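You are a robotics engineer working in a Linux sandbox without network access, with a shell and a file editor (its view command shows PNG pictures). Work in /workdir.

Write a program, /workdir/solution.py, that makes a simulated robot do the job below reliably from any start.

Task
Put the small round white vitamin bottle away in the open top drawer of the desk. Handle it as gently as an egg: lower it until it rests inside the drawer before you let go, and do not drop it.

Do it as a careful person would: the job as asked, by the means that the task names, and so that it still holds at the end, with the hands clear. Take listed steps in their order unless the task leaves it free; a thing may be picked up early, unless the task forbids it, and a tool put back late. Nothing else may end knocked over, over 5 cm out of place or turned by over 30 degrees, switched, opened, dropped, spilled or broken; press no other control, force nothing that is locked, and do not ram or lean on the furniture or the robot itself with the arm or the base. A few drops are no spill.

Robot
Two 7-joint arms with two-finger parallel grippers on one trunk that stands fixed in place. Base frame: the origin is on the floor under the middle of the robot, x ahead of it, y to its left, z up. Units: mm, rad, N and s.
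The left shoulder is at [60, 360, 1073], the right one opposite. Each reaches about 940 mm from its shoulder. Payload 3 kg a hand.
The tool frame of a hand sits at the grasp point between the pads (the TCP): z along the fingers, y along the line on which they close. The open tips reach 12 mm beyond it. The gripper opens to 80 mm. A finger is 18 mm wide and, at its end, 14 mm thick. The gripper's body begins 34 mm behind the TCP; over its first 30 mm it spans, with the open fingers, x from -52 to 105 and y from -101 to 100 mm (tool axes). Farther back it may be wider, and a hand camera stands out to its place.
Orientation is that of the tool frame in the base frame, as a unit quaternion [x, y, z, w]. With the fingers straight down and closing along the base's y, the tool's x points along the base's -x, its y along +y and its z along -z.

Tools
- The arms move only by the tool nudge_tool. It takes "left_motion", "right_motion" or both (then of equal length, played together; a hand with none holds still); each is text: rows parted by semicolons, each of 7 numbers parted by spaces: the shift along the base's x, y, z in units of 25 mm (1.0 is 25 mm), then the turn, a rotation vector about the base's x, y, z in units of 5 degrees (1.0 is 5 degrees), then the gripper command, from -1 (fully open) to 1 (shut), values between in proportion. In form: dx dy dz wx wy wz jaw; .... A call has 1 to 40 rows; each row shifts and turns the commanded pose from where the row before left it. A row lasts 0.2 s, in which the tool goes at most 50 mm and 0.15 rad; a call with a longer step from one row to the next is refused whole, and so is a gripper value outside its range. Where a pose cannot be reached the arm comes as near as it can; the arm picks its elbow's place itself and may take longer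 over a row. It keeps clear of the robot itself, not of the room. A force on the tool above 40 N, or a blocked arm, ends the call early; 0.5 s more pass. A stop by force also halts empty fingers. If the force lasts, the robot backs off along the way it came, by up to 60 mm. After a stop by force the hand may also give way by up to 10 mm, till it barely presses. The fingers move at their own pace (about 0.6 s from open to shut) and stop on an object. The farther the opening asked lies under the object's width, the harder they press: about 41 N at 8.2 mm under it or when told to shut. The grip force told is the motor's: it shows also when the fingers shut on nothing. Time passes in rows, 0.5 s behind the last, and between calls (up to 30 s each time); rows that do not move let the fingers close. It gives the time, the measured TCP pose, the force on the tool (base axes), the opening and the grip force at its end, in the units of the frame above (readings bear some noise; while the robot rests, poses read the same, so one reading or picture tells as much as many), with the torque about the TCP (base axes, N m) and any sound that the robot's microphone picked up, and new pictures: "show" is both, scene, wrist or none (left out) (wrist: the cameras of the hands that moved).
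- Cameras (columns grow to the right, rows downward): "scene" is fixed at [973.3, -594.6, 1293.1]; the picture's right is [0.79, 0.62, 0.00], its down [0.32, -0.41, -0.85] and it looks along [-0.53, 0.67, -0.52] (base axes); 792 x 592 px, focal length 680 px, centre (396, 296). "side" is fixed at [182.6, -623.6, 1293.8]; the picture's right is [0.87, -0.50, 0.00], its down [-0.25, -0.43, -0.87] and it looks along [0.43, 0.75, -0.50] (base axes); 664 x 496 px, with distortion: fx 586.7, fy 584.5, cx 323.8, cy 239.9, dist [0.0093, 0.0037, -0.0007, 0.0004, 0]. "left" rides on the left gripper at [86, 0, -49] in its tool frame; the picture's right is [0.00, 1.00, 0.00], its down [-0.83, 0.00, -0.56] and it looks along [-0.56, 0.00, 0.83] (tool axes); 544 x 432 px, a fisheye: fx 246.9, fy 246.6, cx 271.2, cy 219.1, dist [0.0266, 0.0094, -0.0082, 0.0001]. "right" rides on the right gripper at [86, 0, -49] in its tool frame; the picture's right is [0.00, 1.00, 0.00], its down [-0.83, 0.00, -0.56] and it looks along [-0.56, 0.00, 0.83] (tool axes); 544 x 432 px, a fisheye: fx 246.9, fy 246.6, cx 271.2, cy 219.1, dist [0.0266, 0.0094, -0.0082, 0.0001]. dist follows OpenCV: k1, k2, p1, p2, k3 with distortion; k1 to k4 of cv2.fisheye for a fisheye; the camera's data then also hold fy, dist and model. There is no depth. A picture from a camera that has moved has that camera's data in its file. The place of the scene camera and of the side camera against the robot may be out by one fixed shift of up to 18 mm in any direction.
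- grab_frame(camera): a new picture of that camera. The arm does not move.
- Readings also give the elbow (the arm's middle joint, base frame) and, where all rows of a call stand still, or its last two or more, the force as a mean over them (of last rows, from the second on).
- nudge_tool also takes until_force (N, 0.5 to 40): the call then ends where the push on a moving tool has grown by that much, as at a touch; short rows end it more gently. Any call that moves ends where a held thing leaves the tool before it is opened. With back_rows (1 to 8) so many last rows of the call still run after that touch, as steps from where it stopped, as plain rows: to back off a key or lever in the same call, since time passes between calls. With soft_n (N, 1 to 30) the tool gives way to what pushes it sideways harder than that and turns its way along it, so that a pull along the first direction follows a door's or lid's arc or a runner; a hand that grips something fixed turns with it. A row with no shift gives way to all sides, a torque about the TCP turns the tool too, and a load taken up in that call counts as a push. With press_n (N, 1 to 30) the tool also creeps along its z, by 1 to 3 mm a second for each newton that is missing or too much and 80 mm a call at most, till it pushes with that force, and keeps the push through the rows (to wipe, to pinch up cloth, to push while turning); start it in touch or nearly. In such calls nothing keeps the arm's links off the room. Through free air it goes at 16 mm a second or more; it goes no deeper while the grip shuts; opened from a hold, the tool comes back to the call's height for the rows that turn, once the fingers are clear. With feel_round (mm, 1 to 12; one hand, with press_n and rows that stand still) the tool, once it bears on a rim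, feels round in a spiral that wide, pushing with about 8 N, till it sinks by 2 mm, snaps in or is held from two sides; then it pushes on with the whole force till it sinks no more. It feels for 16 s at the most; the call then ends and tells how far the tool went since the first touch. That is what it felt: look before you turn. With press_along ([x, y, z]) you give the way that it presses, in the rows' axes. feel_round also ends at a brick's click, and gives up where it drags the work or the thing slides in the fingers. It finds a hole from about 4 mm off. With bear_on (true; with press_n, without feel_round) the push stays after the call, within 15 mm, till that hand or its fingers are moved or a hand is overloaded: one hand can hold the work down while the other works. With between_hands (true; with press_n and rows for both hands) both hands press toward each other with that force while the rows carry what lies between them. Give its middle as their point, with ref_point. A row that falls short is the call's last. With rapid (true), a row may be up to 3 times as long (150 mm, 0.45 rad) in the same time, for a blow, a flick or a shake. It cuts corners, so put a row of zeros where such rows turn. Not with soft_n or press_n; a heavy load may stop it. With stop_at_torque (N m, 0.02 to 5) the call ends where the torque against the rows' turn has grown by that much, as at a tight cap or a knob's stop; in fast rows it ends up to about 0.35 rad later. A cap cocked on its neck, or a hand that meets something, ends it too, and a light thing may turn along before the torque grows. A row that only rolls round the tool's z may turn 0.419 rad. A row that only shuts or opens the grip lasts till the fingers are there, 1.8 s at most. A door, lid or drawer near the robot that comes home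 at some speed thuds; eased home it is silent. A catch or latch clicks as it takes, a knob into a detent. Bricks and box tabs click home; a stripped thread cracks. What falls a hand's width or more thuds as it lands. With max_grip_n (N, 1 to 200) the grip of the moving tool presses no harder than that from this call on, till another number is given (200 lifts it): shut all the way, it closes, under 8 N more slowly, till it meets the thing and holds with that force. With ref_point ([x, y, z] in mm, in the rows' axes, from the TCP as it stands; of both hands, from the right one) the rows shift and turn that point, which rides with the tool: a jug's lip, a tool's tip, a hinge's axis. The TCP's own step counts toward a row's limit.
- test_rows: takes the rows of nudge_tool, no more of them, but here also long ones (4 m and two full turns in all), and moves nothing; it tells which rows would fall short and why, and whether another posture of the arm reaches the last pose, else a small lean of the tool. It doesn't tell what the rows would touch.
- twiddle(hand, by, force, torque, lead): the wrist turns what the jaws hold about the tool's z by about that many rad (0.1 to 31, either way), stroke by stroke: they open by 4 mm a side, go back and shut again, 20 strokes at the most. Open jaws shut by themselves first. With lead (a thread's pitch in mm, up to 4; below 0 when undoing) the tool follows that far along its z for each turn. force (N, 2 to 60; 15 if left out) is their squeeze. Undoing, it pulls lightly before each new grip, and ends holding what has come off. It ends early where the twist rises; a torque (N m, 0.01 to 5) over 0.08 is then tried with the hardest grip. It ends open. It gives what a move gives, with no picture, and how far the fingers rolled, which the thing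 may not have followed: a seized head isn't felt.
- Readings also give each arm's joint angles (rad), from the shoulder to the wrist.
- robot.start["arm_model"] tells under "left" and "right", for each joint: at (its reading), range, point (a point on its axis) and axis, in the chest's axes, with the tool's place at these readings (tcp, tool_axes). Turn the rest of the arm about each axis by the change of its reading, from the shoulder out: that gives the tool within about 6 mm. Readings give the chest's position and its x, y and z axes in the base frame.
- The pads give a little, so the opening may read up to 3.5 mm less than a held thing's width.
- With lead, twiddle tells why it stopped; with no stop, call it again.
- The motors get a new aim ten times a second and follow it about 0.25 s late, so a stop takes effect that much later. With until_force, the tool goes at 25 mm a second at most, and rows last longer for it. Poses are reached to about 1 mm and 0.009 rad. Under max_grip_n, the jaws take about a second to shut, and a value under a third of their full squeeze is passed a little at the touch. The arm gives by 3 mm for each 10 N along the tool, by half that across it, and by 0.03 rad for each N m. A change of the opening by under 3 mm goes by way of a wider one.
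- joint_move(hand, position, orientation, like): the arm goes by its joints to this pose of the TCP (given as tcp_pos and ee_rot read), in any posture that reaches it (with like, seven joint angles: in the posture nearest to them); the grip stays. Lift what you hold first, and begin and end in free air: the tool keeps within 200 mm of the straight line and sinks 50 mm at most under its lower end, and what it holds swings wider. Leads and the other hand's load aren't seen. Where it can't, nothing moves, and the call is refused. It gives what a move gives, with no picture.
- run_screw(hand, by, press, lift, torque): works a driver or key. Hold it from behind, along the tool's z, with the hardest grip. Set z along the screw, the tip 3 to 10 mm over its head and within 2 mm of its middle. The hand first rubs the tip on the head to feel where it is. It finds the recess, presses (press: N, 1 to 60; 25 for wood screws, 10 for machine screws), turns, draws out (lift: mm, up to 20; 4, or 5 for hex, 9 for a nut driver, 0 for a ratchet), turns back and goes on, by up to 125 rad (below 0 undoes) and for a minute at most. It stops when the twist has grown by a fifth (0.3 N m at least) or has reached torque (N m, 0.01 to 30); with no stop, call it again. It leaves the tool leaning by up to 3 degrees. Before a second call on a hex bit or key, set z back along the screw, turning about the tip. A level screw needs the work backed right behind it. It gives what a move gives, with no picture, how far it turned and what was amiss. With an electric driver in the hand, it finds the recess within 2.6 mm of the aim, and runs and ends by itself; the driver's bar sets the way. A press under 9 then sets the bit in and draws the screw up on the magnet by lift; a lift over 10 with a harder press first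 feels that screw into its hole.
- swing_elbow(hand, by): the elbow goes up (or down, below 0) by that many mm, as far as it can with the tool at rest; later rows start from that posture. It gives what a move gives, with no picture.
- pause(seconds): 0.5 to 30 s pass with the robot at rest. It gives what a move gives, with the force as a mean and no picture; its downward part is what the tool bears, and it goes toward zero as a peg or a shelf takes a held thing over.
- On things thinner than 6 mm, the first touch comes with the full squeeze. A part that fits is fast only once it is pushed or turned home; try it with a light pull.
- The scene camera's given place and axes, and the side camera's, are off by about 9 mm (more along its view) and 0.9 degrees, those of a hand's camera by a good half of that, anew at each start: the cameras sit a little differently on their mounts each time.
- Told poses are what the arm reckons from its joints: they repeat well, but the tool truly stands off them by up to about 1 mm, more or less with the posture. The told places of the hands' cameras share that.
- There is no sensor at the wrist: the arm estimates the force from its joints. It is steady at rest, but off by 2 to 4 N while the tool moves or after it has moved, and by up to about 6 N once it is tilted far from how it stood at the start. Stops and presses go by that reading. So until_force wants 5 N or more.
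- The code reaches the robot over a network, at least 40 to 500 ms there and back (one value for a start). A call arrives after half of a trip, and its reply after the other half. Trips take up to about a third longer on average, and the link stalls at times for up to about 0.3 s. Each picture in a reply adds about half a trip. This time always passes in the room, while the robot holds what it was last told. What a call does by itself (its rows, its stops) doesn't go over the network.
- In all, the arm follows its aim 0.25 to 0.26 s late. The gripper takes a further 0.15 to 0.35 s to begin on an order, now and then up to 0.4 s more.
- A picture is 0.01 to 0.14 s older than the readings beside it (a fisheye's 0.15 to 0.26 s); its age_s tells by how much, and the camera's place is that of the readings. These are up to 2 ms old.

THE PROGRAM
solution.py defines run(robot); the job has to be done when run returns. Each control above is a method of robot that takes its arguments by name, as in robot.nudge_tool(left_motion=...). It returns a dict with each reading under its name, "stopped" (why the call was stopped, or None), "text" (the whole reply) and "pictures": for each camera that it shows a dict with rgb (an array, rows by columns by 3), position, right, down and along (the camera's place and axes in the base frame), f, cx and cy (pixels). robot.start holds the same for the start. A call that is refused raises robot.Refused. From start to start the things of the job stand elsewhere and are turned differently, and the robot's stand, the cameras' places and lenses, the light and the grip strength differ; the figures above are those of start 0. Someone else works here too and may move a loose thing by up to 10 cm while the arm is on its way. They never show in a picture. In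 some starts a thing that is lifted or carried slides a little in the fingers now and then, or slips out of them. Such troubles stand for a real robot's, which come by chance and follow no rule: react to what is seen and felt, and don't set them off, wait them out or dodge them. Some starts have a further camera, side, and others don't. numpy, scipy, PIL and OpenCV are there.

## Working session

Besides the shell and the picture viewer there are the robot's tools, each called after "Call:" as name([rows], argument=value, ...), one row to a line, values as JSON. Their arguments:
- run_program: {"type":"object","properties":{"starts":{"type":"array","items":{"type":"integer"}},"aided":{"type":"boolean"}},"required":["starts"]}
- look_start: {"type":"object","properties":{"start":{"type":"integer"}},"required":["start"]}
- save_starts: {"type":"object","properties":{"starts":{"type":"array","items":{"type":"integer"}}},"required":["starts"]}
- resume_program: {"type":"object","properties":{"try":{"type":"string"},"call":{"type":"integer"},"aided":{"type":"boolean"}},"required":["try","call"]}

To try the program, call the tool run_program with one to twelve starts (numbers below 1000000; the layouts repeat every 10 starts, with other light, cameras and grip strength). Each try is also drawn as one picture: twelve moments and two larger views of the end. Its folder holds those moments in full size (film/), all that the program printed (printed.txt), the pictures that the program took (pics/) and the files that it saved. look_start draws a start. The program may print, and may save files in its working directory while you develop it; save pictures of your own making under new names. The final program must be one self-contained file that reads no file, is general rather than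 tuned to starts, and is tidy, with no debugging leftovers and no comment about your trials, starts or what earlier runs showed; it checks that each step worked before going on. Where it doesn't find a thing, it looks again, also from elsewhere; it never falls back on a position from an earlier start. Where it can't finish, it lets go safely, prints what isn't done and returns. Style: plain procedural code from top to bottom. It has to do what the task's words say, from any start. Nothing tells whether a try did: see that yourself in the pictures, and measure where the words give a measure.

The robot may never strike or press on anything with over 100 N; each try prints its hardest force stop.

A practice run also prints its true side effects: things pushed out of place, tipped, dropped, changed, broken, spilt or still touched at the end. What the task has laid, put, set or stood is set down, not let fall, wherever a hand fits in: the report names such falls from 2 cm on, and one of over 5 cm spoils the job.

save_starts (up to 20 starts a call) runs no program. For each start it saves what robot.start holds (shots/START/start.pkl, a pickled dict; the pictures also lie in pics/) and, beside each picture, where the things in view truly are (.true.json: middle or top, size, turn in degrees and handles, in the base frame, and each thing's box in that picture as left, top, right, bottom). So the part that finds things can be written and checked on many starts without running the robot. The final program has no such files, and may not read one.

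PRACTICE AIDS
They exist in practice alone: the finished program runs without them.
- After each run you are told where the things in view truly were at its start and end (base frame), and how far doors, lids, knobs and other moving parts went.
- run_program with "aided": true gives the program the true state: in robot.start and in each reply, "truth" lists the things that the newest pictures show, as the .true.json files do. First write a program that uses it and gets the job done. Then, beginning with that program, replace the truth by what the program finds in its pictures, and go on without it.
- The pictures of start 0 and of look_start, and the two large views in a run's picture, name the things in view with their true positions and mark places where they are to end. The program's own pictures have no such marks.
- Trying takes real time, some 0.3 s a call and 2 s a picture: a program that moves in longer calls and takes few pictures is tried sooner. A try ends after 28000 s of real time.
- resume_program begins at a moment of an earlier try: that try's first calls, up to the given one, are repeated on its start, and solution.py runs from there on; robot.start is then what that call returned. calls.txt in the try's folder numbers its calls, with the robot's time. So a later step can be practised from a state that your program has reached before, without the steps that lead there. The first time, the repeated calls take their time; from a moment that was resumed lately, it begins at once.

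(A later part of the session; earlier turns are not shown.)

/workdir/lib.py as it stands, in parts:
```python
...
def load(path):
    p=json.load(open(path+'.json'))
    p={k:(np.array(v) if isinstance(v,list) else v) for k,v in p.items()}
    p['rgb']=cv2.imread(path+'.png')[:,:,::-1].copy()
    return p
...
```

Call:
save_starts(starts=[40,41,42,43,44,45,46,47,48,49,50,51,52,53,54,55,56,57,58,59])

```text
shots/40: start.pkl, pics/000_scene.true.json, pics/000_right.true.json, pics/000_left.true.json, pics/000_side.true.json
shots/41: start.pkl, pics/000_scene.true.json, pics/000_right.true.json, pics/000_left.true.json, pics/000_side.true.json
shots/42: start.pkl, pics/000_scene.true.json, pics/000_right.true.json, pics/000_left.true.json, pics/000_side.true.json
shots/43: start.pkl, pics/000_scene.true.json, pics/000_right.true.json, pics/000_left.true.json, pics/000_side.true.json
shots/44: start.pkl, pics/000_scene.true.json, pics/000_right.true.json, pics/000_left.true.json, pics/000_side.true.json
shots/45: start.pkl, pics/000_scene.true.json, pics/000_right.true.json, pics/000_left.true.json, pics/000_side.true.json
shots/46: start.pkl, pics/000_scene.true.json, pics/000_right.true.json, pics/000_left.true.json, pics/000_side.true.json
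shots/47: start.pkl, pics/000_scene.true.json, pics/000_right.true.json, pics/000_left.true.json, pics/000_side.true.json
shots/48: start.pkl, pics/000_scene.true.json, pics/000_right.true.json, pics/000_left.true.json, pics/000_side.true.json
shots/49: start.pkl, pics/000_scene.true.json, pics/000_right.true.json, pics/000_left.true.json, pics/000_side.true.json
shots/50: start.pkl, pics/000_scene.true.json, pics/000_right.true.json, pics/000_left.true.json, pics/000_side.true.json
shots/51: start.pkl, pics/000_scene.true.json, pics/000_right.true.json, pics/000_left.true.json, pics/000_side.true.json
shots/52: start.pkl, pics/000_scene.true.json, pics/000_right.true.json, pics/000_left.true.json, pics/000_side.true.json
shots/53: start.pkl, pics/000_scene.true.json, pics/000_right.true.json, pics/000_left.true.json, pics/000_side.true.json
shots/54: start.pkl, pics/000_scene.true.json, pics/000_right.true.json, pics/000_left.true.json, pics/000_side.true.json
shots/55: start.pkl, pics/000_scene.true.json, pics/000_right.true.json, pics/000_left.true.json, pics/000_side.true.json
shots/56: start.pkl, pics/000_scene.true.json, pics/000_right.true.json, pics/000_left.true.json, pics/000_side.true.json
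shots/57: start.pkl, pics/000_scene.true.json, pics/000_right.true.json, pics/000_left.true.json, pics/000_side.true.json
shots/58: start.pkl, pics/000_scene.true.json, pics/000_right.true.json, pics/000_left.true.json, pics/000_side.true.json
shots/59: start.pkl, pics/000_scene.true.json, pics/000_right.true.json, pics/000_left.true.json, pics/000_side.true.json
```

```bash
cd /workdir
mkdir -p parts; cat > parts/a_head.py <<'E'
"""Put the white vitamin bottle away in the desk's open top drawer.

The drawer is narrow and deep, so the hand fits only when it holds the bottle by the lid from above,
closes across the drawer and has its camera on the desk's side. A bottle that no arm can take that
way is first stood nearer. All lengths are in mm and all angles in degrees.
"""
import itertools

import cv2
import numpy as np
from scipy.ndimage import map_coordinates
from scipy.optimize import least_squares
from scipy.spatial.transform import Rotation

UP = np.array([0.0, 0.0, 1.0])
OTHER = {"left": "right", "right": "left"}

# The bottle, with heights from its foot. The pads catch on the lid's top edge in a higher grip.
BODY_R, BODY_TOP = 25.0, 68.0
LID_R, LID_FOOT, LID_TOP = 20.0, 81.0, 99.0
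GRIP_HEIGHT = 87.5

# The furniture. The drawer's frame has its origin in the middle of the front panel's inner face,
# at the height of the drawer's floor; u runs into the desk and v to the left.
DESK_HEIGHT, DESK_THICK = 740.0, 24.0
DESK_OVER_FLOOR = 173.0
INNER_HALF, OUTER_HALF = 66.0, 78.0
WALL_THICK, WALL_TOP, WALL_FOOT = 12.0, 111.0, -10.0
PANEL_THICK, PANEL_TOP = 15.0, 140.0
E
cat > parts/b_cam.py <<'E'


# ---------------------------------------------------------------- cameras

def unit(v):
    return v / (np.linalg.norm(v, axis=-1, keepdims=True) + 1e-9)


def heading(yaw):
    a = np.radians(yaw)
    return np.stack([np.cos(a), np.sin(a), np.zeros_like(a)], axis=-1)


def make_view(picture):
    """A picture with its camera's pose and two maps: how white and how like wood each pixel is."""
    view = dict(picture)
    view["told"] = (np.array(picture["position"], float),
                    np.array([picture["right"], picture["down"], picture["along"]], float))
    view["eye"], view["axes"] = view["told"]
    rgb = cv2.GaussianBlur(picture["rgb"].astype(np.float32), (0, 0), 0.7)
    view["white"] = np.log(rgb.min(axis=2) + 25)
    warm = np.maximum(rgb[..., 0] - rgb[..., 2], 0)
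    view["wood"] = warm / max(np.percentile(warm, 95), 40)
    return view


def project(view, points):
    """Pixels (column, row) of points in the base frame."""
    c = (points - view["eye"]) @ view["axes"].T
    x, y, z = c[..., 0], c[..., 1], c[..., 2]
    if view.get("model") == "fisheye":
        r = np.hypot(x, y) + 1e-9
        t = np.arctan2(r, z)
        bent = t * np.polyval([*view["dist"][::-1], 1], t * t)
        scale = np.where(t < 1.08, bent, 1e3) / r
    else:
        scale = 1 / np.maximum(z, 1e-3)
    return np.stack([x * scale * view["f"] + view["cx"],
                     y * scale * view.get("fy", view["f"]) + view["cy"]], axis=-1)


def fisheye_rays(view, pixels):
    """Directions, in the camera's axes, of pixels of a hand camera."""
    ab = (pixels - [view["cx"], view["cy"]]) / [view["f"], view["fy"]]
    bent = np.linalg.norm(ab, axis=1)
    t = bent.copy()
    for _ in range(8):
        t = bent / np.polyval([*view["dist"][::-1], 1], t * t)
    return np.column_stack([unit(ab) * np.sin(t)[:, None], np.cos(t)])


def sample(view, name, points):
    """A map's values where the points show; NaN outside the picture."""
    pixels = project(view, points)
    return map_coordinates(view[name], [pixels[..., 1], pixels[..., 0]], order=1, cval=np.nan)


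def resample(view, points):
    """The picture's colours on a grid of points."""
    pixels = project(view, points).astype(np.float32)
    return cv2.remap(np.ascontiguousarray(view["rgb"]), pixels[..., 0], pixels[..., 1], cv2.INTER_CUBIC)


def mounted(view, mount):
    """Eye and axes of a hand camera after the correction of its mount (3 shifts, 3 turns in pixels)."""
    eye, axes = view["told"]
    return eye + mount[:3] @ axes, Rotation.from_rotvec(mount[3:] / view["f"]).as_matrix() @ axes


def calibrate(views):
    """The mount correction that makes the features in one hand's pictures agree with its moves."""
    for view in views:
        if "features" not in view:
            grey = cv2.cvtColor(np.ascontiguousarray(view["rgb"]), cv2.COLOR_RGB2GRAY)
            above_fingers = np.zeros_like(grey)
            above_fingers[:int(view["cy"] + 0.22 * view["f"])] = 255
            keys, codes = cv2.SIFT_create(1500, contrastThreshold=0.008).detectAndCompute(grey, above_fingers)
            view["features"] = fisheye_rays(view, np.array([k.pt for k in keys]).reshape(-1, 2)), codes
    pairs = []
    for (i, a), (j, b) in itertools.combinations(enumerate(views), 2):
        if np.linalg.norm(a["eye"] - b["eye"]) < 25 or min(len(a["features"][0]), len(b["features"][0])) < 20:
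            continue
        found = cv2.BFMatcher().knnMatch(a["features"][1], b["features"][1], k=2)
        good = [m for m, rival in found if m.distance < 0.75 * rival.distance][::-1]
        if len(good) >= 15:
            good = good[::len(good) // 200 + 1]
            pairs.append((i, j, a["features"][0][[m.queryIdx for m in good]],
                          b["features"][0][[m.trainIdx for m in good]]))

    def misfit(mount):
        poses = [mounted(view, mount) for view in views]
        errors = [mount / 6]
        for i, j, rays_i, rays_j in pairs:
            base = unit(poses[i][0] - poses[j][0])
            a, b = rays_i @ poses[i][1], rays_j @ poses[j][1]
            plane_a, plane_b = np.cross(base, a), np.cross(base, b)
            errors.append(views[i]["f"] * (plane_a * b).sum(1) / np.sqrt((plane_a ** 2 + plane_b ** 2).sum(1)))
        return np.concatenate(errors)

    mount = np.zeros(6)
    for scale in (4.0, 1.5, 0.6):
        mount = least_squares(misfit, mount, loss="cauchy", f_scale=scale).x
    return mount


def climb(score, start, steps, rounds):
    """Pattern search for the best parameters; score takes an array of candidates, one in a row."""
    best, steps = np.array(start, float), np.array(steps, float)
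    moves = np.array(list(itertools.product(*[(0, -1, 1) if s else (0,) for s in steps])))
    for _ in range(rounds):
        for _ in range(8):
            pick = int(np.argmax(score(best + moves * steps)))
            best = best + moves[pick] * steps
            if pick == 0:
                break
        steps = steps / 2
    return best
E
cat > parts/c_bottle.py <<'E'


# ---------------------------------------------------------------- the bottle

def bottle_outline(eye, foot, axis, count):
    """Points, outward normals and weights of the outline of each bottle (foot, axis) seen from eye."""
    foot, axis = foot[:, None], axis[:, None]
    to_eye = eye - foot
    flat = to_eye - (to_eye * axis).sum(-1, keepdims=True) * axis
    near, distance = unit(flat), np.linalg.norm(flat, axis=-1, keepdims=True)
    across = np.cross(axis, near)
    points, normals, weights = [], [], []
    for radius, low, high, n in ((BODY_R, 8, BODY_TOP - 4, count), (LID_R, LID_FOOT + 5, LID_TOP - 2, count // 3)):
        cos = np.minimum(radius / (distance + 1e-9), 1)
        for side in (-1, 1):
            out = cos * near + side * np.sqrt(1 - cos ** 2) * across
            line = foot + radius * out + np.linspace(low, high, n)[:, None] * axis
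            points.append(line)
            normals.append(np.broadcast_to(out, line.shape))
            weights.append(np.broadcast_to(cos[..., 0] < 1, line.shape[:2]))
    turn = np.linspace(0, 2 * np.pi, 3 * count, endpoint=False)[:, None]
    out = np.cos(turn) * near + np.sin(turn) * across
    for radius, height, facing in ((BODY_R - 0.8, 1.2, -1), (LID_R - 0.2, LID_TOP - 0.3, 1)):
        rim = foot + radius * out + height * axis
        sight = unit(eye - rim)
        on_side, on_end = (sight * out).sum(-1), facing * (sight * axis).sum(-1)
        points.append(rim)
        normals.append(unit(out * abs(on_end)[..., None] + facing * axis * abs(on_side)[..., None]))
        weights.append(on_side * on_end < 0)
    return np.concatenate(points, 1), np.concatenate(normals, 1), np.concatenate(weights, 1)


def bottle_score(view, foot, axis, margin, count=12):
    """How much whiter the picture is just inside each outline than just outside it (margin in mm)."""
    axis = np.broadcast_to(axis, foot.shape)
    points, normals, weights = bottle_outline(view["eye"], foot, axis, count)
    margin = np.maximum(margin, 1.2 * np.linalg.norm(points - view["eye"], axis=-1, keepdims=True) / view["f"])
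    step = sample(view, "white", points - margin * normals) - sample(view, "white", points + margin * normals)
    return (np.tanh(np.nan_to_num(step) / 0.3) * weights).sum(1) / np.maximum(weights.sum(1), 1)


def fit_bottle(views, foot, free_height=False, margins=(6, 3, 0)):
    """The foot of the standing bottle near a guess, and how well it fits in the worst view."""
    for margin in margins:
        size = max(margin, 1.5)
        foot = climb(lambda feet: sum(bottle_score(view, feet, UP, margin) for view in views),
                     foot, [size, size, size * free_height], 2 if margin else 4)
    return foot, min(bottle_score(view, foot[None], UP, 2)[0] for view in views)


def search_bottle(views, desk_z):
    """Places within the arms' reach where a standing bottle fits the views, the best first."""
    xs, ys = np.arange(200, 1120, 9.0), np.arange(-900, 900, 9.0)
    feet = np.array([(x, y, desk_z) for x in xs for y in ys])
    found = []
    for view in views:
        score = bottle_score(view, feet, UP, 9, count=3)
        for _ in range(4):
            foot = feet[np.argmax(score)]
            score[np.linalg.norm(feet - foot, axis=1) < 40] = -1
            found.append(fit_bottle([view], foot))
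    ranked = []
    for foot, _ in found:
        support = np.sort([fit_bottle([view], foot, margins=(6, 3))[1] for view in views])[::-1]
        ranked.append((support[0] + 0.5 * np.maximum(support[1:] - 0.4, 0).sum(), foot))
    return sorted(ranked, key=lambda r: -r[0])
E
cat > dev.py <<'E'
import glob,json,pickle,time,sys
exec(''.join(open(f).read() for f in sorted(glob.glob('/workdir/parts/*.py'))))
from lib import load
np.set_printoptions(precision=2,suppress=True,linewidth=200)
def truth(s):
    T={}
    for k in (s,s%10,s%10+10,s%10+40,s%10+50):
        for f in glob.glob(f'/workdir/shots/{k}/pics/*.true.json'):
            for t in json.load(open(f))['things']: T.setdefault(t['name']+('_top' if 'top' in t else ''),t)
    return T
def start(s): return pickle.load(open(f'/workdir/shots/{s}/start.pkl','rb'))
SHOTS=[*range(20),*range(40,60)]
def draw(view,P,box=None,sc=3,gain=1.3):
    uv=project(view,P); 
    if box is None:
        c=uv.mean(0); r=int(max(np.ptp(uv,axis=0))/2+15); box=(int(c[0]-r),int(c[1]-r),2*r); sc=400/(2*r)
    M=np.array([[sc,0,-box[0]*sc],[0,sc,-box[1]*sc]],float); n=int(round(box[2]*sc))
    im=cv2.warpAffine(np.clip(view['rgb'][:,:,::-1]*gain,0,255).astype(np.uint8),M,(n,n),flags=cv2.INTER_CUBIC)
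    for p in (uv-box[:2])*sc:
        if abs(p).max()<1e4: cv2.circle(im,(int(round(p[0])),int(round(p[1]))),1,(255,0,255),-1)
    return im
def tile(ims,cols,out='/workdir/v/a.png'):
    H=max(i.shape[0] for i in ims);W=max(i.shape[1] for i in ims); rows=(len(ims)+cols-1)//cols
    M=np.zeros((rows*H,cols*W,3),np.uint8)
    for k,i in enumerate(ims): M[k//cols*H:k//cols*H+i.shape[0],k%cols*W:k%cols*W+i.shape[1]]=i
    cv2.imwrite(out,M)
E
cat > t4.py <<'E'
from dev import *
ims=[]
for run in ['003_start0','004_start1','004_start2','004_start3']:
    L=pickle.load(open(f'runs/{run}/log.pkl','rb'))
    for h in ['left','right']:
        V=[(tag,make_view(st['pictures'][h]),st) for tag,st in L if h in (st.get('pictures') or {})]
        C=[v for tag,v,st in V if tag in('start','look','survey','hover')]
        if len(C)<3: continue
        t=time.time(); m=calibrate(C); t=time.time()-t
        for tag,v,st in V: v['eye'],v['axes']=mounted(v,m)
        B=[(v,st) for tag,v,st in V if tag in('look','hover','down')]
        tr=[x for x in B[-1][1]['truth'] if x['name']=='vitamin bottle'][0]; f0=np.array(tr['centre'])-[0,0,48]
        print(run,h,m,'%.1fs'%t,'all',*[(fit_bottle([v for v,_ in B[k:]],f0+[3,3,0],True)[0]-f0) for k in (0,-2,-1)],'%.2f'%fit_bottle([v for v,_ in B],f0,True)[1])
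        f,_=fit_bottle([v for v,_ in B],f0,True)
        if len(ims)<8:
          for v,_ in (B[1],B[-1]):
            P,N,W=bottle_outline(v['eye'],f[None],UP[None],12); ims.append(draw(v,P[W]))
tile(ims,4)
E
python3 t4.py
```

```text
003_start0 right [ 2.74 -0.57 -5.66 -0.49  1.41 -1.35] 0.9s all [-0.19  0.38  0.75] [-0.56  0.    1.31] [-0.75  0.    1.12] 0.91
004_start1 left [ 1.37 -5.19  4.72  1.18  0.05  0.18] 0.4s all [-1.12  1.31  0.  ] [-1.12  1.31 -0.19] [-1.31  1.31 -0.19] 0.88
004_start1 right [-0.66 -3.04  0.65 -0.71  0.44  1.53] 0.8s all [-0.56  0.56  1.5 ] [-0.94  0.38  1.88] [-0.75  0.56  1.69] 0.91
004_start2 left [-4.03 -2.1   0.22  1.47  0.7   0.44] 0.4s all [ 0.   -0.38  2.25] [ 0.   -0.38  2.25] [ 0.   -0.19  2.25] 0.94
004_start2 right [-1.18  3.5   3.47 -1.84 -0.07  2.56] 0.9s all [ 0.19 -1.5   0.  ] [-0.19 -1.88  0.19] [-0.19 -1.69  0.19] 0.92
004_start3 left [-1.28 -5.15 -6.65  0.3  -0.03 -0.75] 0.4s all [-0.56  0.94  1.88] [-0.94  1.12  2.06] [-0.94  1.12  1.88] 0.90
004_start3 right [ -3.86  -3.78 -17.61   1.41  -1.65  -1.65] 0.9s all [-1.5   0.    0.38] [-2.06 -0.38  0.75] [  2.06   3.75 -11.25] 0.86
```

View /workdir/v/a.png

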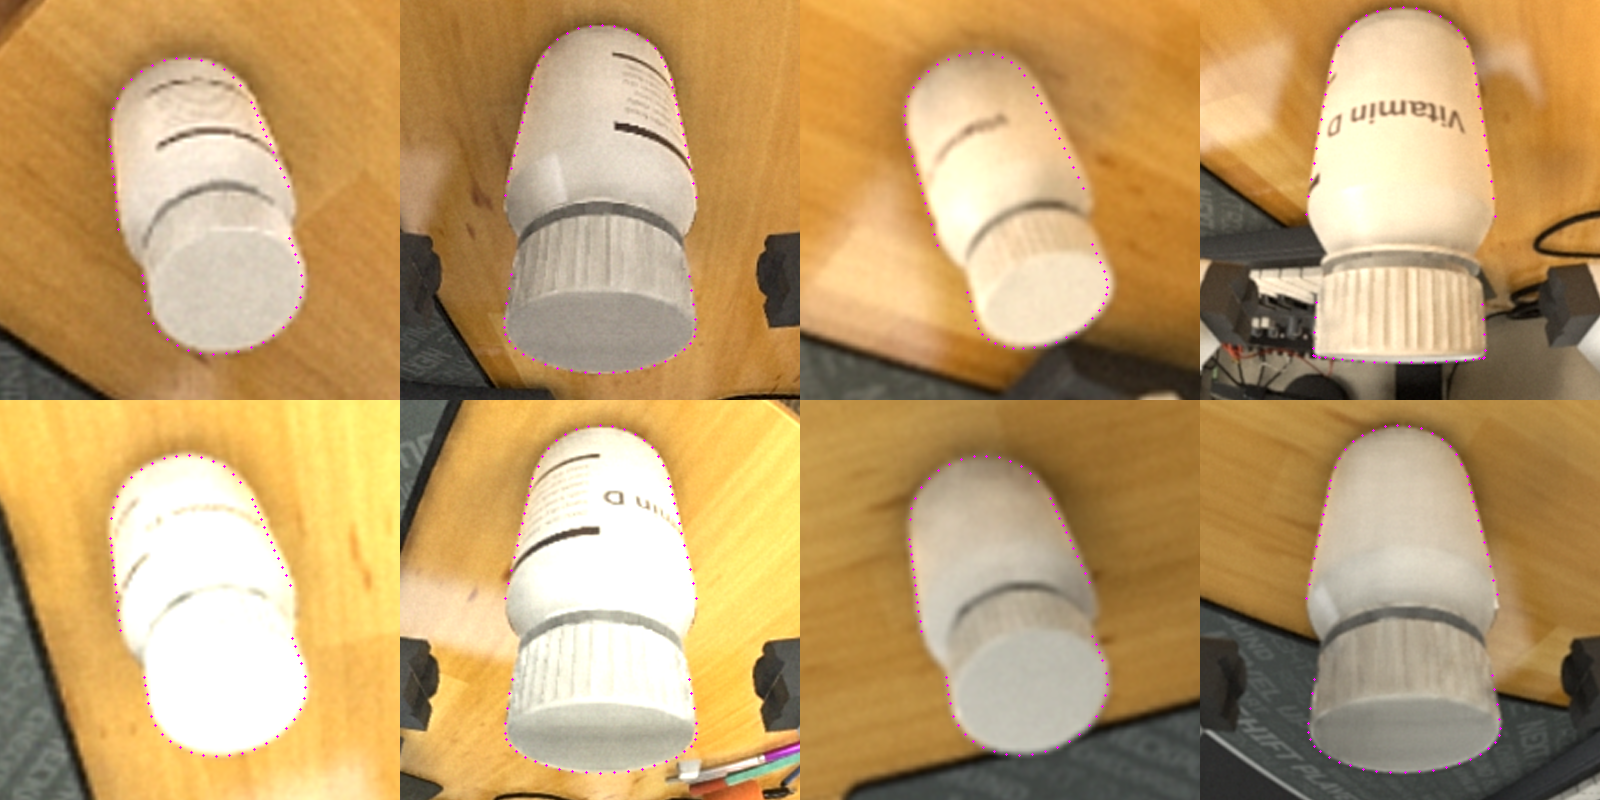

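```bash
cd /workdir && ls && cat parts/a_head.py parts/b_cam.py parts/c_bottle.py && cat dev.py
```

```text
Q0.pkl
aided1.py
dev.py
lib.py
mont.py
parts
pics
runs
shots
solution.py
start0
summ.py
t1.py
t2.py
t3.py
t4.py
v
"""Put the white vitamin bottle away in the desk's open top drawer.

The drawer is narrow and deep, so the hand fits only when it holds the bottle by the lid from above,
closes across the drawer and has its camera on the desk's side. A bottle that no arm can take that
way is first stood nearer. All lengths are in mm and all angles in degrees.
"""
import itertools

import cv2
import numpy as np
from scipy.ndimage import map_coordinates
from scipy.optimize import least_squares
from scipy.spatial.transform import Rotation

UP = np.array([0.0, 0.0, 1.0])
OTHER = {"left": "right", "right": "left"}

# The bottle, with heights from its foot. The pads catch on the lid's top edge in a higher grip.
BODY_R, BODY_TOP = 25.0, 68.0
LID_R, LID_FOOT, LID_TOP = 20.0, 81.0, 99.0
GRIP_HEIGHT = 87.5

# The furniture. The drawer's frame has its origin in the middle of the front panel's inner face,
# at the height of the drawer's floor; u runs into the desk and v to the left.
DESK_HEIGHT, DESK_THICK = 740.0, 24.0
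DESK_OVER_FLOOR = 173.0
INNER_HALF, OUTER_HALF = 66.0, 78.0
WALL_THICK, WALL_TOP, WALL_FOOT = 12.0, 111.0, -10.0
PANEL_THICK, PANEL_TOP = 15.0, 140.0


# ---------------------------------------------------------------- cameras

def unit(v):
    return v / (np.linalg.norm(v, axis=-1, keepdims=True) + 1e-9)


def heading(yaw):
    a = np.radians(yaw)
    return np.stack([np.cos(a), np.sin(a), np.zeros_like(a)], axis=-1)


def make_view(picture):
    """A picture with its camera's pose and two maps: how white and how like wood each pixel is."""
    view = dict(picture)
    view["told"] = (np.array(picture["position"], float),
                    np.array([picture["right"], picture["down"], picture["along"]], float))
    view["eye"], view["axes"] = view["told"]
    rgb = cv2.GaussianBlur(picture["rgb"].astype(np.float32), (0, 0), 0.7)
    view["white"] = np.log(rgb.min(axis=2) + 25)
    warm = np.maximum(rgb[..., 0] - rgb[..., 2], 0)
    view["wood"] = warm / max(np.percentile(warm, 95), 40)
    return view


def project(view, points):
    """Pixels (column, row) of points in the base frame."""
    c = (points - view["eye"]) @ view["axes"].T
    x, y, z = c[..., 0], c[..., 1], c[..., 2]
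    if view.get("model") == "fisheye":
        r = np.hypot(x, y) + 1e-9
        t = np.arctan2(r, z)
        bent = t * np.polyval([*view["dist"][::-1], 1], t * t)
        scale = np.where(t < 1.08, bent, 1e3) / r
    else:
        scale = 1 / np.maximum(z, 1e-3)
    return np.stack([x * scale * view["f"] + view["cx"],
                     y * scale * view.get("fy", view["f"]) + view["cy"]], axis=-1)


def fisheye_rays(view, pixels):
    """Directions, in the camera's axes, of pixels of a hand camera."""
    ab = (pixels - [view["cx"], view["cy"]]) / [view["f"], view["fy"]]
    bent = np.linalg.norm(ab, axis=1)
    t = bent.copy()
    for _ in range(8):
        t = bent / np.polyval([*view["dist"][::-1], 1], t * t)
    return np.column_stack([unit(ab) * np.sin(t)[:, None], np.cos(t)])


def sample(view, name, points):
    """A map's values where the points show; NaN outside the picture."""
    pixels = project(view, points)
    return map_coordinates(view[name], [pixels[..., 1], pixels[..., 0]], order=1, cval=np.nan)


def resample(view, points):
    """The picture's colours on a grid of points."""
    pixels = project(view, points).astype(np.float32)
    return cv2.remap(np.ascontiguousarray(view["rgb"]), pixels[..., 0], pixels[..., 1], cv2.INTER_CUBIC)


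def mounted(view, mount):
    """Eye and axes of a hand camera after the correction of its mount (3 shifts, 3 turns in pixels)."""
    eye, axes = view["told"]
    return eye + mount[:3] @ axes, Rotation.from_rotvec(mount[3:] / view["f"]).as_matrix() @ axes


def calibrate(views):
    """The mount correction that makes the features in one hand's pictures agree with its moves."""
    for view in views:
        if "features" not in view:
            grey = cv2.cvtColor(np.ascontiguousarray(view["rgb"]), cv2.COLOR_RGB2GRAY)
            above_fingers = np.zeros_like(grey)
            above_fingers[:int(view["cy"] + 0.22 * view["f"])] = 255
            keys, codes = cv2.SIFT_create(1500, contrastThreshold=0.008).detectAndCompute(grey, above_fingers)
            view["features"] = fisheye_rays(view, np.array([k.pt for k in keys]).reshape(-1, 2)), codes
    pairs = []
    for (i, a), (j, b) in itertools.combinations(enumerate(views), 2):
        if np.linalg.norm(a["eye"] - b["eye"]) < 25 or min(len(a["features"][0]), len(b["features"][0])) < 20:
            continue
        found = cv2.BFMatcher().knnMatch(a["features"][1], b["features"][1], k=2)
        good = [m for m, rival in found if m.distance < 0.75 * rival.distance][::-1]
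        if len(good) >= 15:
            good = good[::len(good) // 200 + 1]
            pairs.append((i, j, a["features"][0][[m.queryIdx for m in good]],
                          b["features"][0][[m.trainIdx for m in good]]))

    def misfit(mount):
        poses = [mounted(view, mount) for view in views]
        errors = [mount / 6]
        for i, j, rays_i, rays_j in pairs:
            base = unit(poses[i][0] - poses[j][0])
            a, b = rays_i @ poses[i][1], rays_j @ poses[j][1]
            plane_a, plane_b = np.cross(base, a), np.cross(base, b)
            errors.append(views[i]["f"] * (plane_a * b).sum(1) / np.sqrt((plane_a ** 2 + plane_b ** 2).sum(1)))
        return np.concatenate(errors)

    mount = np.zeros(6)
    for scale in (4.0, 1.5, 0.6):
        mount = least_squares(misfit, mount, loss="cauchy", f_scale=scale).x
    return mount


def climb(score, start, steps, rounds):
    """Pattern search for the best parameters; score takes an array of candidates, one in a row."""
    best, steps = np.array(start, float), np.array(steps, float)
    moves = np.array(list(itertools.product(*[(0, -1, 1) if s else (0,) for s in steps])))
    for _ in range(rounds):
        for _ in range(8):
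            pick = int(np.argmax(score(best + moves * steps)))
            best = best + moves[pick] * steps
            if pick == 0:
                break
        steps = steps / 2
    return best


# ---------------------------------------------------------------- the bottle

def bottle_outline(eye, foot, axis, count):
    """Points, outward normals and weights of the outline of each bottle (foot, axis) seen from eye."""
    foot, axis = foot[:, None], axis[:, None]
    to_eye = eye - foot
    flat = to_eye - (to_eye * axis).sum(-1, keepdims=True) * axis
    near, distance = unit(flat), np.linalg.norm(flat, axis=-1, keepdims=True)
    across = np.cross(axis, near)
    points, normals, weights = [], [], []
    for radius, low, high, n in ((BODY_R, 8, BODY_TOP - 4, count), (LID_R, LID_FOOT + 5, LID_TOP - 2, count // 3)):
        cos = np.minimum(radius / (distance + 1e-9), 1)
        for side in (-1, 1):
            out = cos * near + side * np.sqrt(1 - cos ** 2) * across
            line = foot + radius * out + np.linspace(low, high, n)[:, None] * axis
            points.append(line)
            normals.append(np.broadcast_to(out, line.shape))
            weights.append(np.broadcast_to(cos[..., 0] < 1, line.shape[:2]))
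    turn = np.linspace(0, 2 * np.pi, 3 * count, endpoint=False)[:, None]
    out = np.cos(turn) * near + np.sin(turn) * across
    for radius, height, facing in ((BODY_R - 0.8, 1.2, -1), (LID_R - 0.2, LID_TOP - 0.3, 1)):
        rim = foot + radius * out + height * axis
        sight = unit(eye - rim)
        on_side, on_end = (sight * out).sum(-1), facing * (sight * axis).sum(-1)
        points.append(rim)
        normals.append(unit(out * abs(on_end)[..., None] + facing * axis * abs(on_side)[..., None]))
        weights.append(on_side * on_end < 0)
    return np.concatenate(points, 1), np.concatenate(normals, 1), np.concatenate(weights, 1)


def bottle_score(view, foot, axis, margin, count=12):
    """How much whiter the picture is just inside each outline than just outside it (margin in mm)."""
    axis = np.broadcast_to(axis, foot.shape)
    points, normals, weights = bottle_outline(view["eye"], foot, axis, count)
    margin = np.maximum(margin, 1.2 * np.linalg.norm(points - view["eye"], axis=-1, keepdims=True) / view["f"])
    step = sample(view, "white", points - margin * normals) - sample(view, "white", points + margin * normals)
    return (np.tanh(np.nan_to_num(step) / 0.3) * weights).sum(1) / np.maximum(weights.sum(1), 1)


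def fit_bottle(views, foot, free_height=False, margins=(6, 3, 0)):
    """The foot of the standing bottle near a guess, and how well it fits in the worst view."""
    for margin in margins:
        size = max(margin, 1.5)
        foot = climb(lambda feet: sum(bottle_score(view, feet, UP, margin) for view in views),
                     foot, [size, size, size * free_height], 2 if margin else 4)
    return foot, min(bottle_score(view, foot[None], UP, 2)[0] for view in views)


def search_bottle(views, desk_z):
    """Places within the arms' reach where a standing bottle fits the views, the best first."""
    xs, ys = np.arange(200, 1120, 9.0), np.arange(-900, 900, 9.0)
    feet = np.array([(x, y, desk_z) for x in xs for y in ys])
    found = []
    for view in views:
        score = bottle_score(view, feet, UP, 9, count=3)
        for _ in range(4):
            foot = feet[np.argmax(score)]
            score[np.linalg.norm(feet - foot, axis=1) < 40] = -1
            found.append(fit_bottle([view], foot))
    ranked = []
    for foot, _ in found:
        support = np.sort([fit_bottle([view], foot, margins=(6, 3))[1] for view in views])[::-1]
        ranked.append((support[0] + 0.5 * np.maximum(support[1:] - 0.4, 0).sum(), foot))
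    return sorted(ranked, key=lambda r: -r[0])
import glob,json,pickle,time,sys
exec(''.join(open(f).read() for f in sorted(glob.glob('/workdir/parts/*.py'))))
from lib import load
np.set_printoptions(precision=2,suppress=True,linewidth=200)
def truth(s):
    T={}
    for k in (s,s%10,s%10+10,s%10+40,s%10+50):
        for f in glob.glob(f'/workdir/shots/{k}/pics/*.true.json'):
            for t in json.load(open(f))['things']: T.setdefault(t['name']+('_top' if 'top' in t else ''),t)
    return T
def start(s): return pickle.load(open(f'/workdir/shots/{s}/start.pkl','rb'))
SHOTS=[*range(20),*range(40,60)]
def draw(view,P,box=None,sc=3,gain=1.3):
    uv=project(view,P); 
    if box is None:
        c=uv.mean(0); r=int(max(np.ptp(uv,axis=0))/2+15); box=(int(c[0]-r),int(c[1]-r),2*r); sc=400/(2*r)
    M=np.array([[sc,0,-box[0]*sc],[0,sc,-box[1]*sc]],float); n=int(round(box[2]*sc))
    im=cv2.warpAffine(np.clip(view['rgb'][:,:,::-1]*gain,0,255).astype(np.uint8),M,(n,n),flags=cv2.INTER_CUBIC)
    for p in (uv-box[:2])*sc:
        if abs(p).max()<1e4: cv2.circle(im,(int(round(p[0])),int(round(p[1]))),1,(255,0,255),-1)
    return im
def tile(ims,cols,out='/workdir/v/a.png'):
    H=max(i.shape[0] for i in ims);W=max(i.shape[1] for i in ims); rows=(len(ims)+cols-1)//cols
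    M=np.zeros((rows*H,cols*W,3),np.uint8)
    for k,i in enumerate(ims): M[k//cols*H:k//cols*H+i.shape[0],k%cols*W:k%cols*W+i.shape[1]]=i
    cv2.imwrite(out,M)
```

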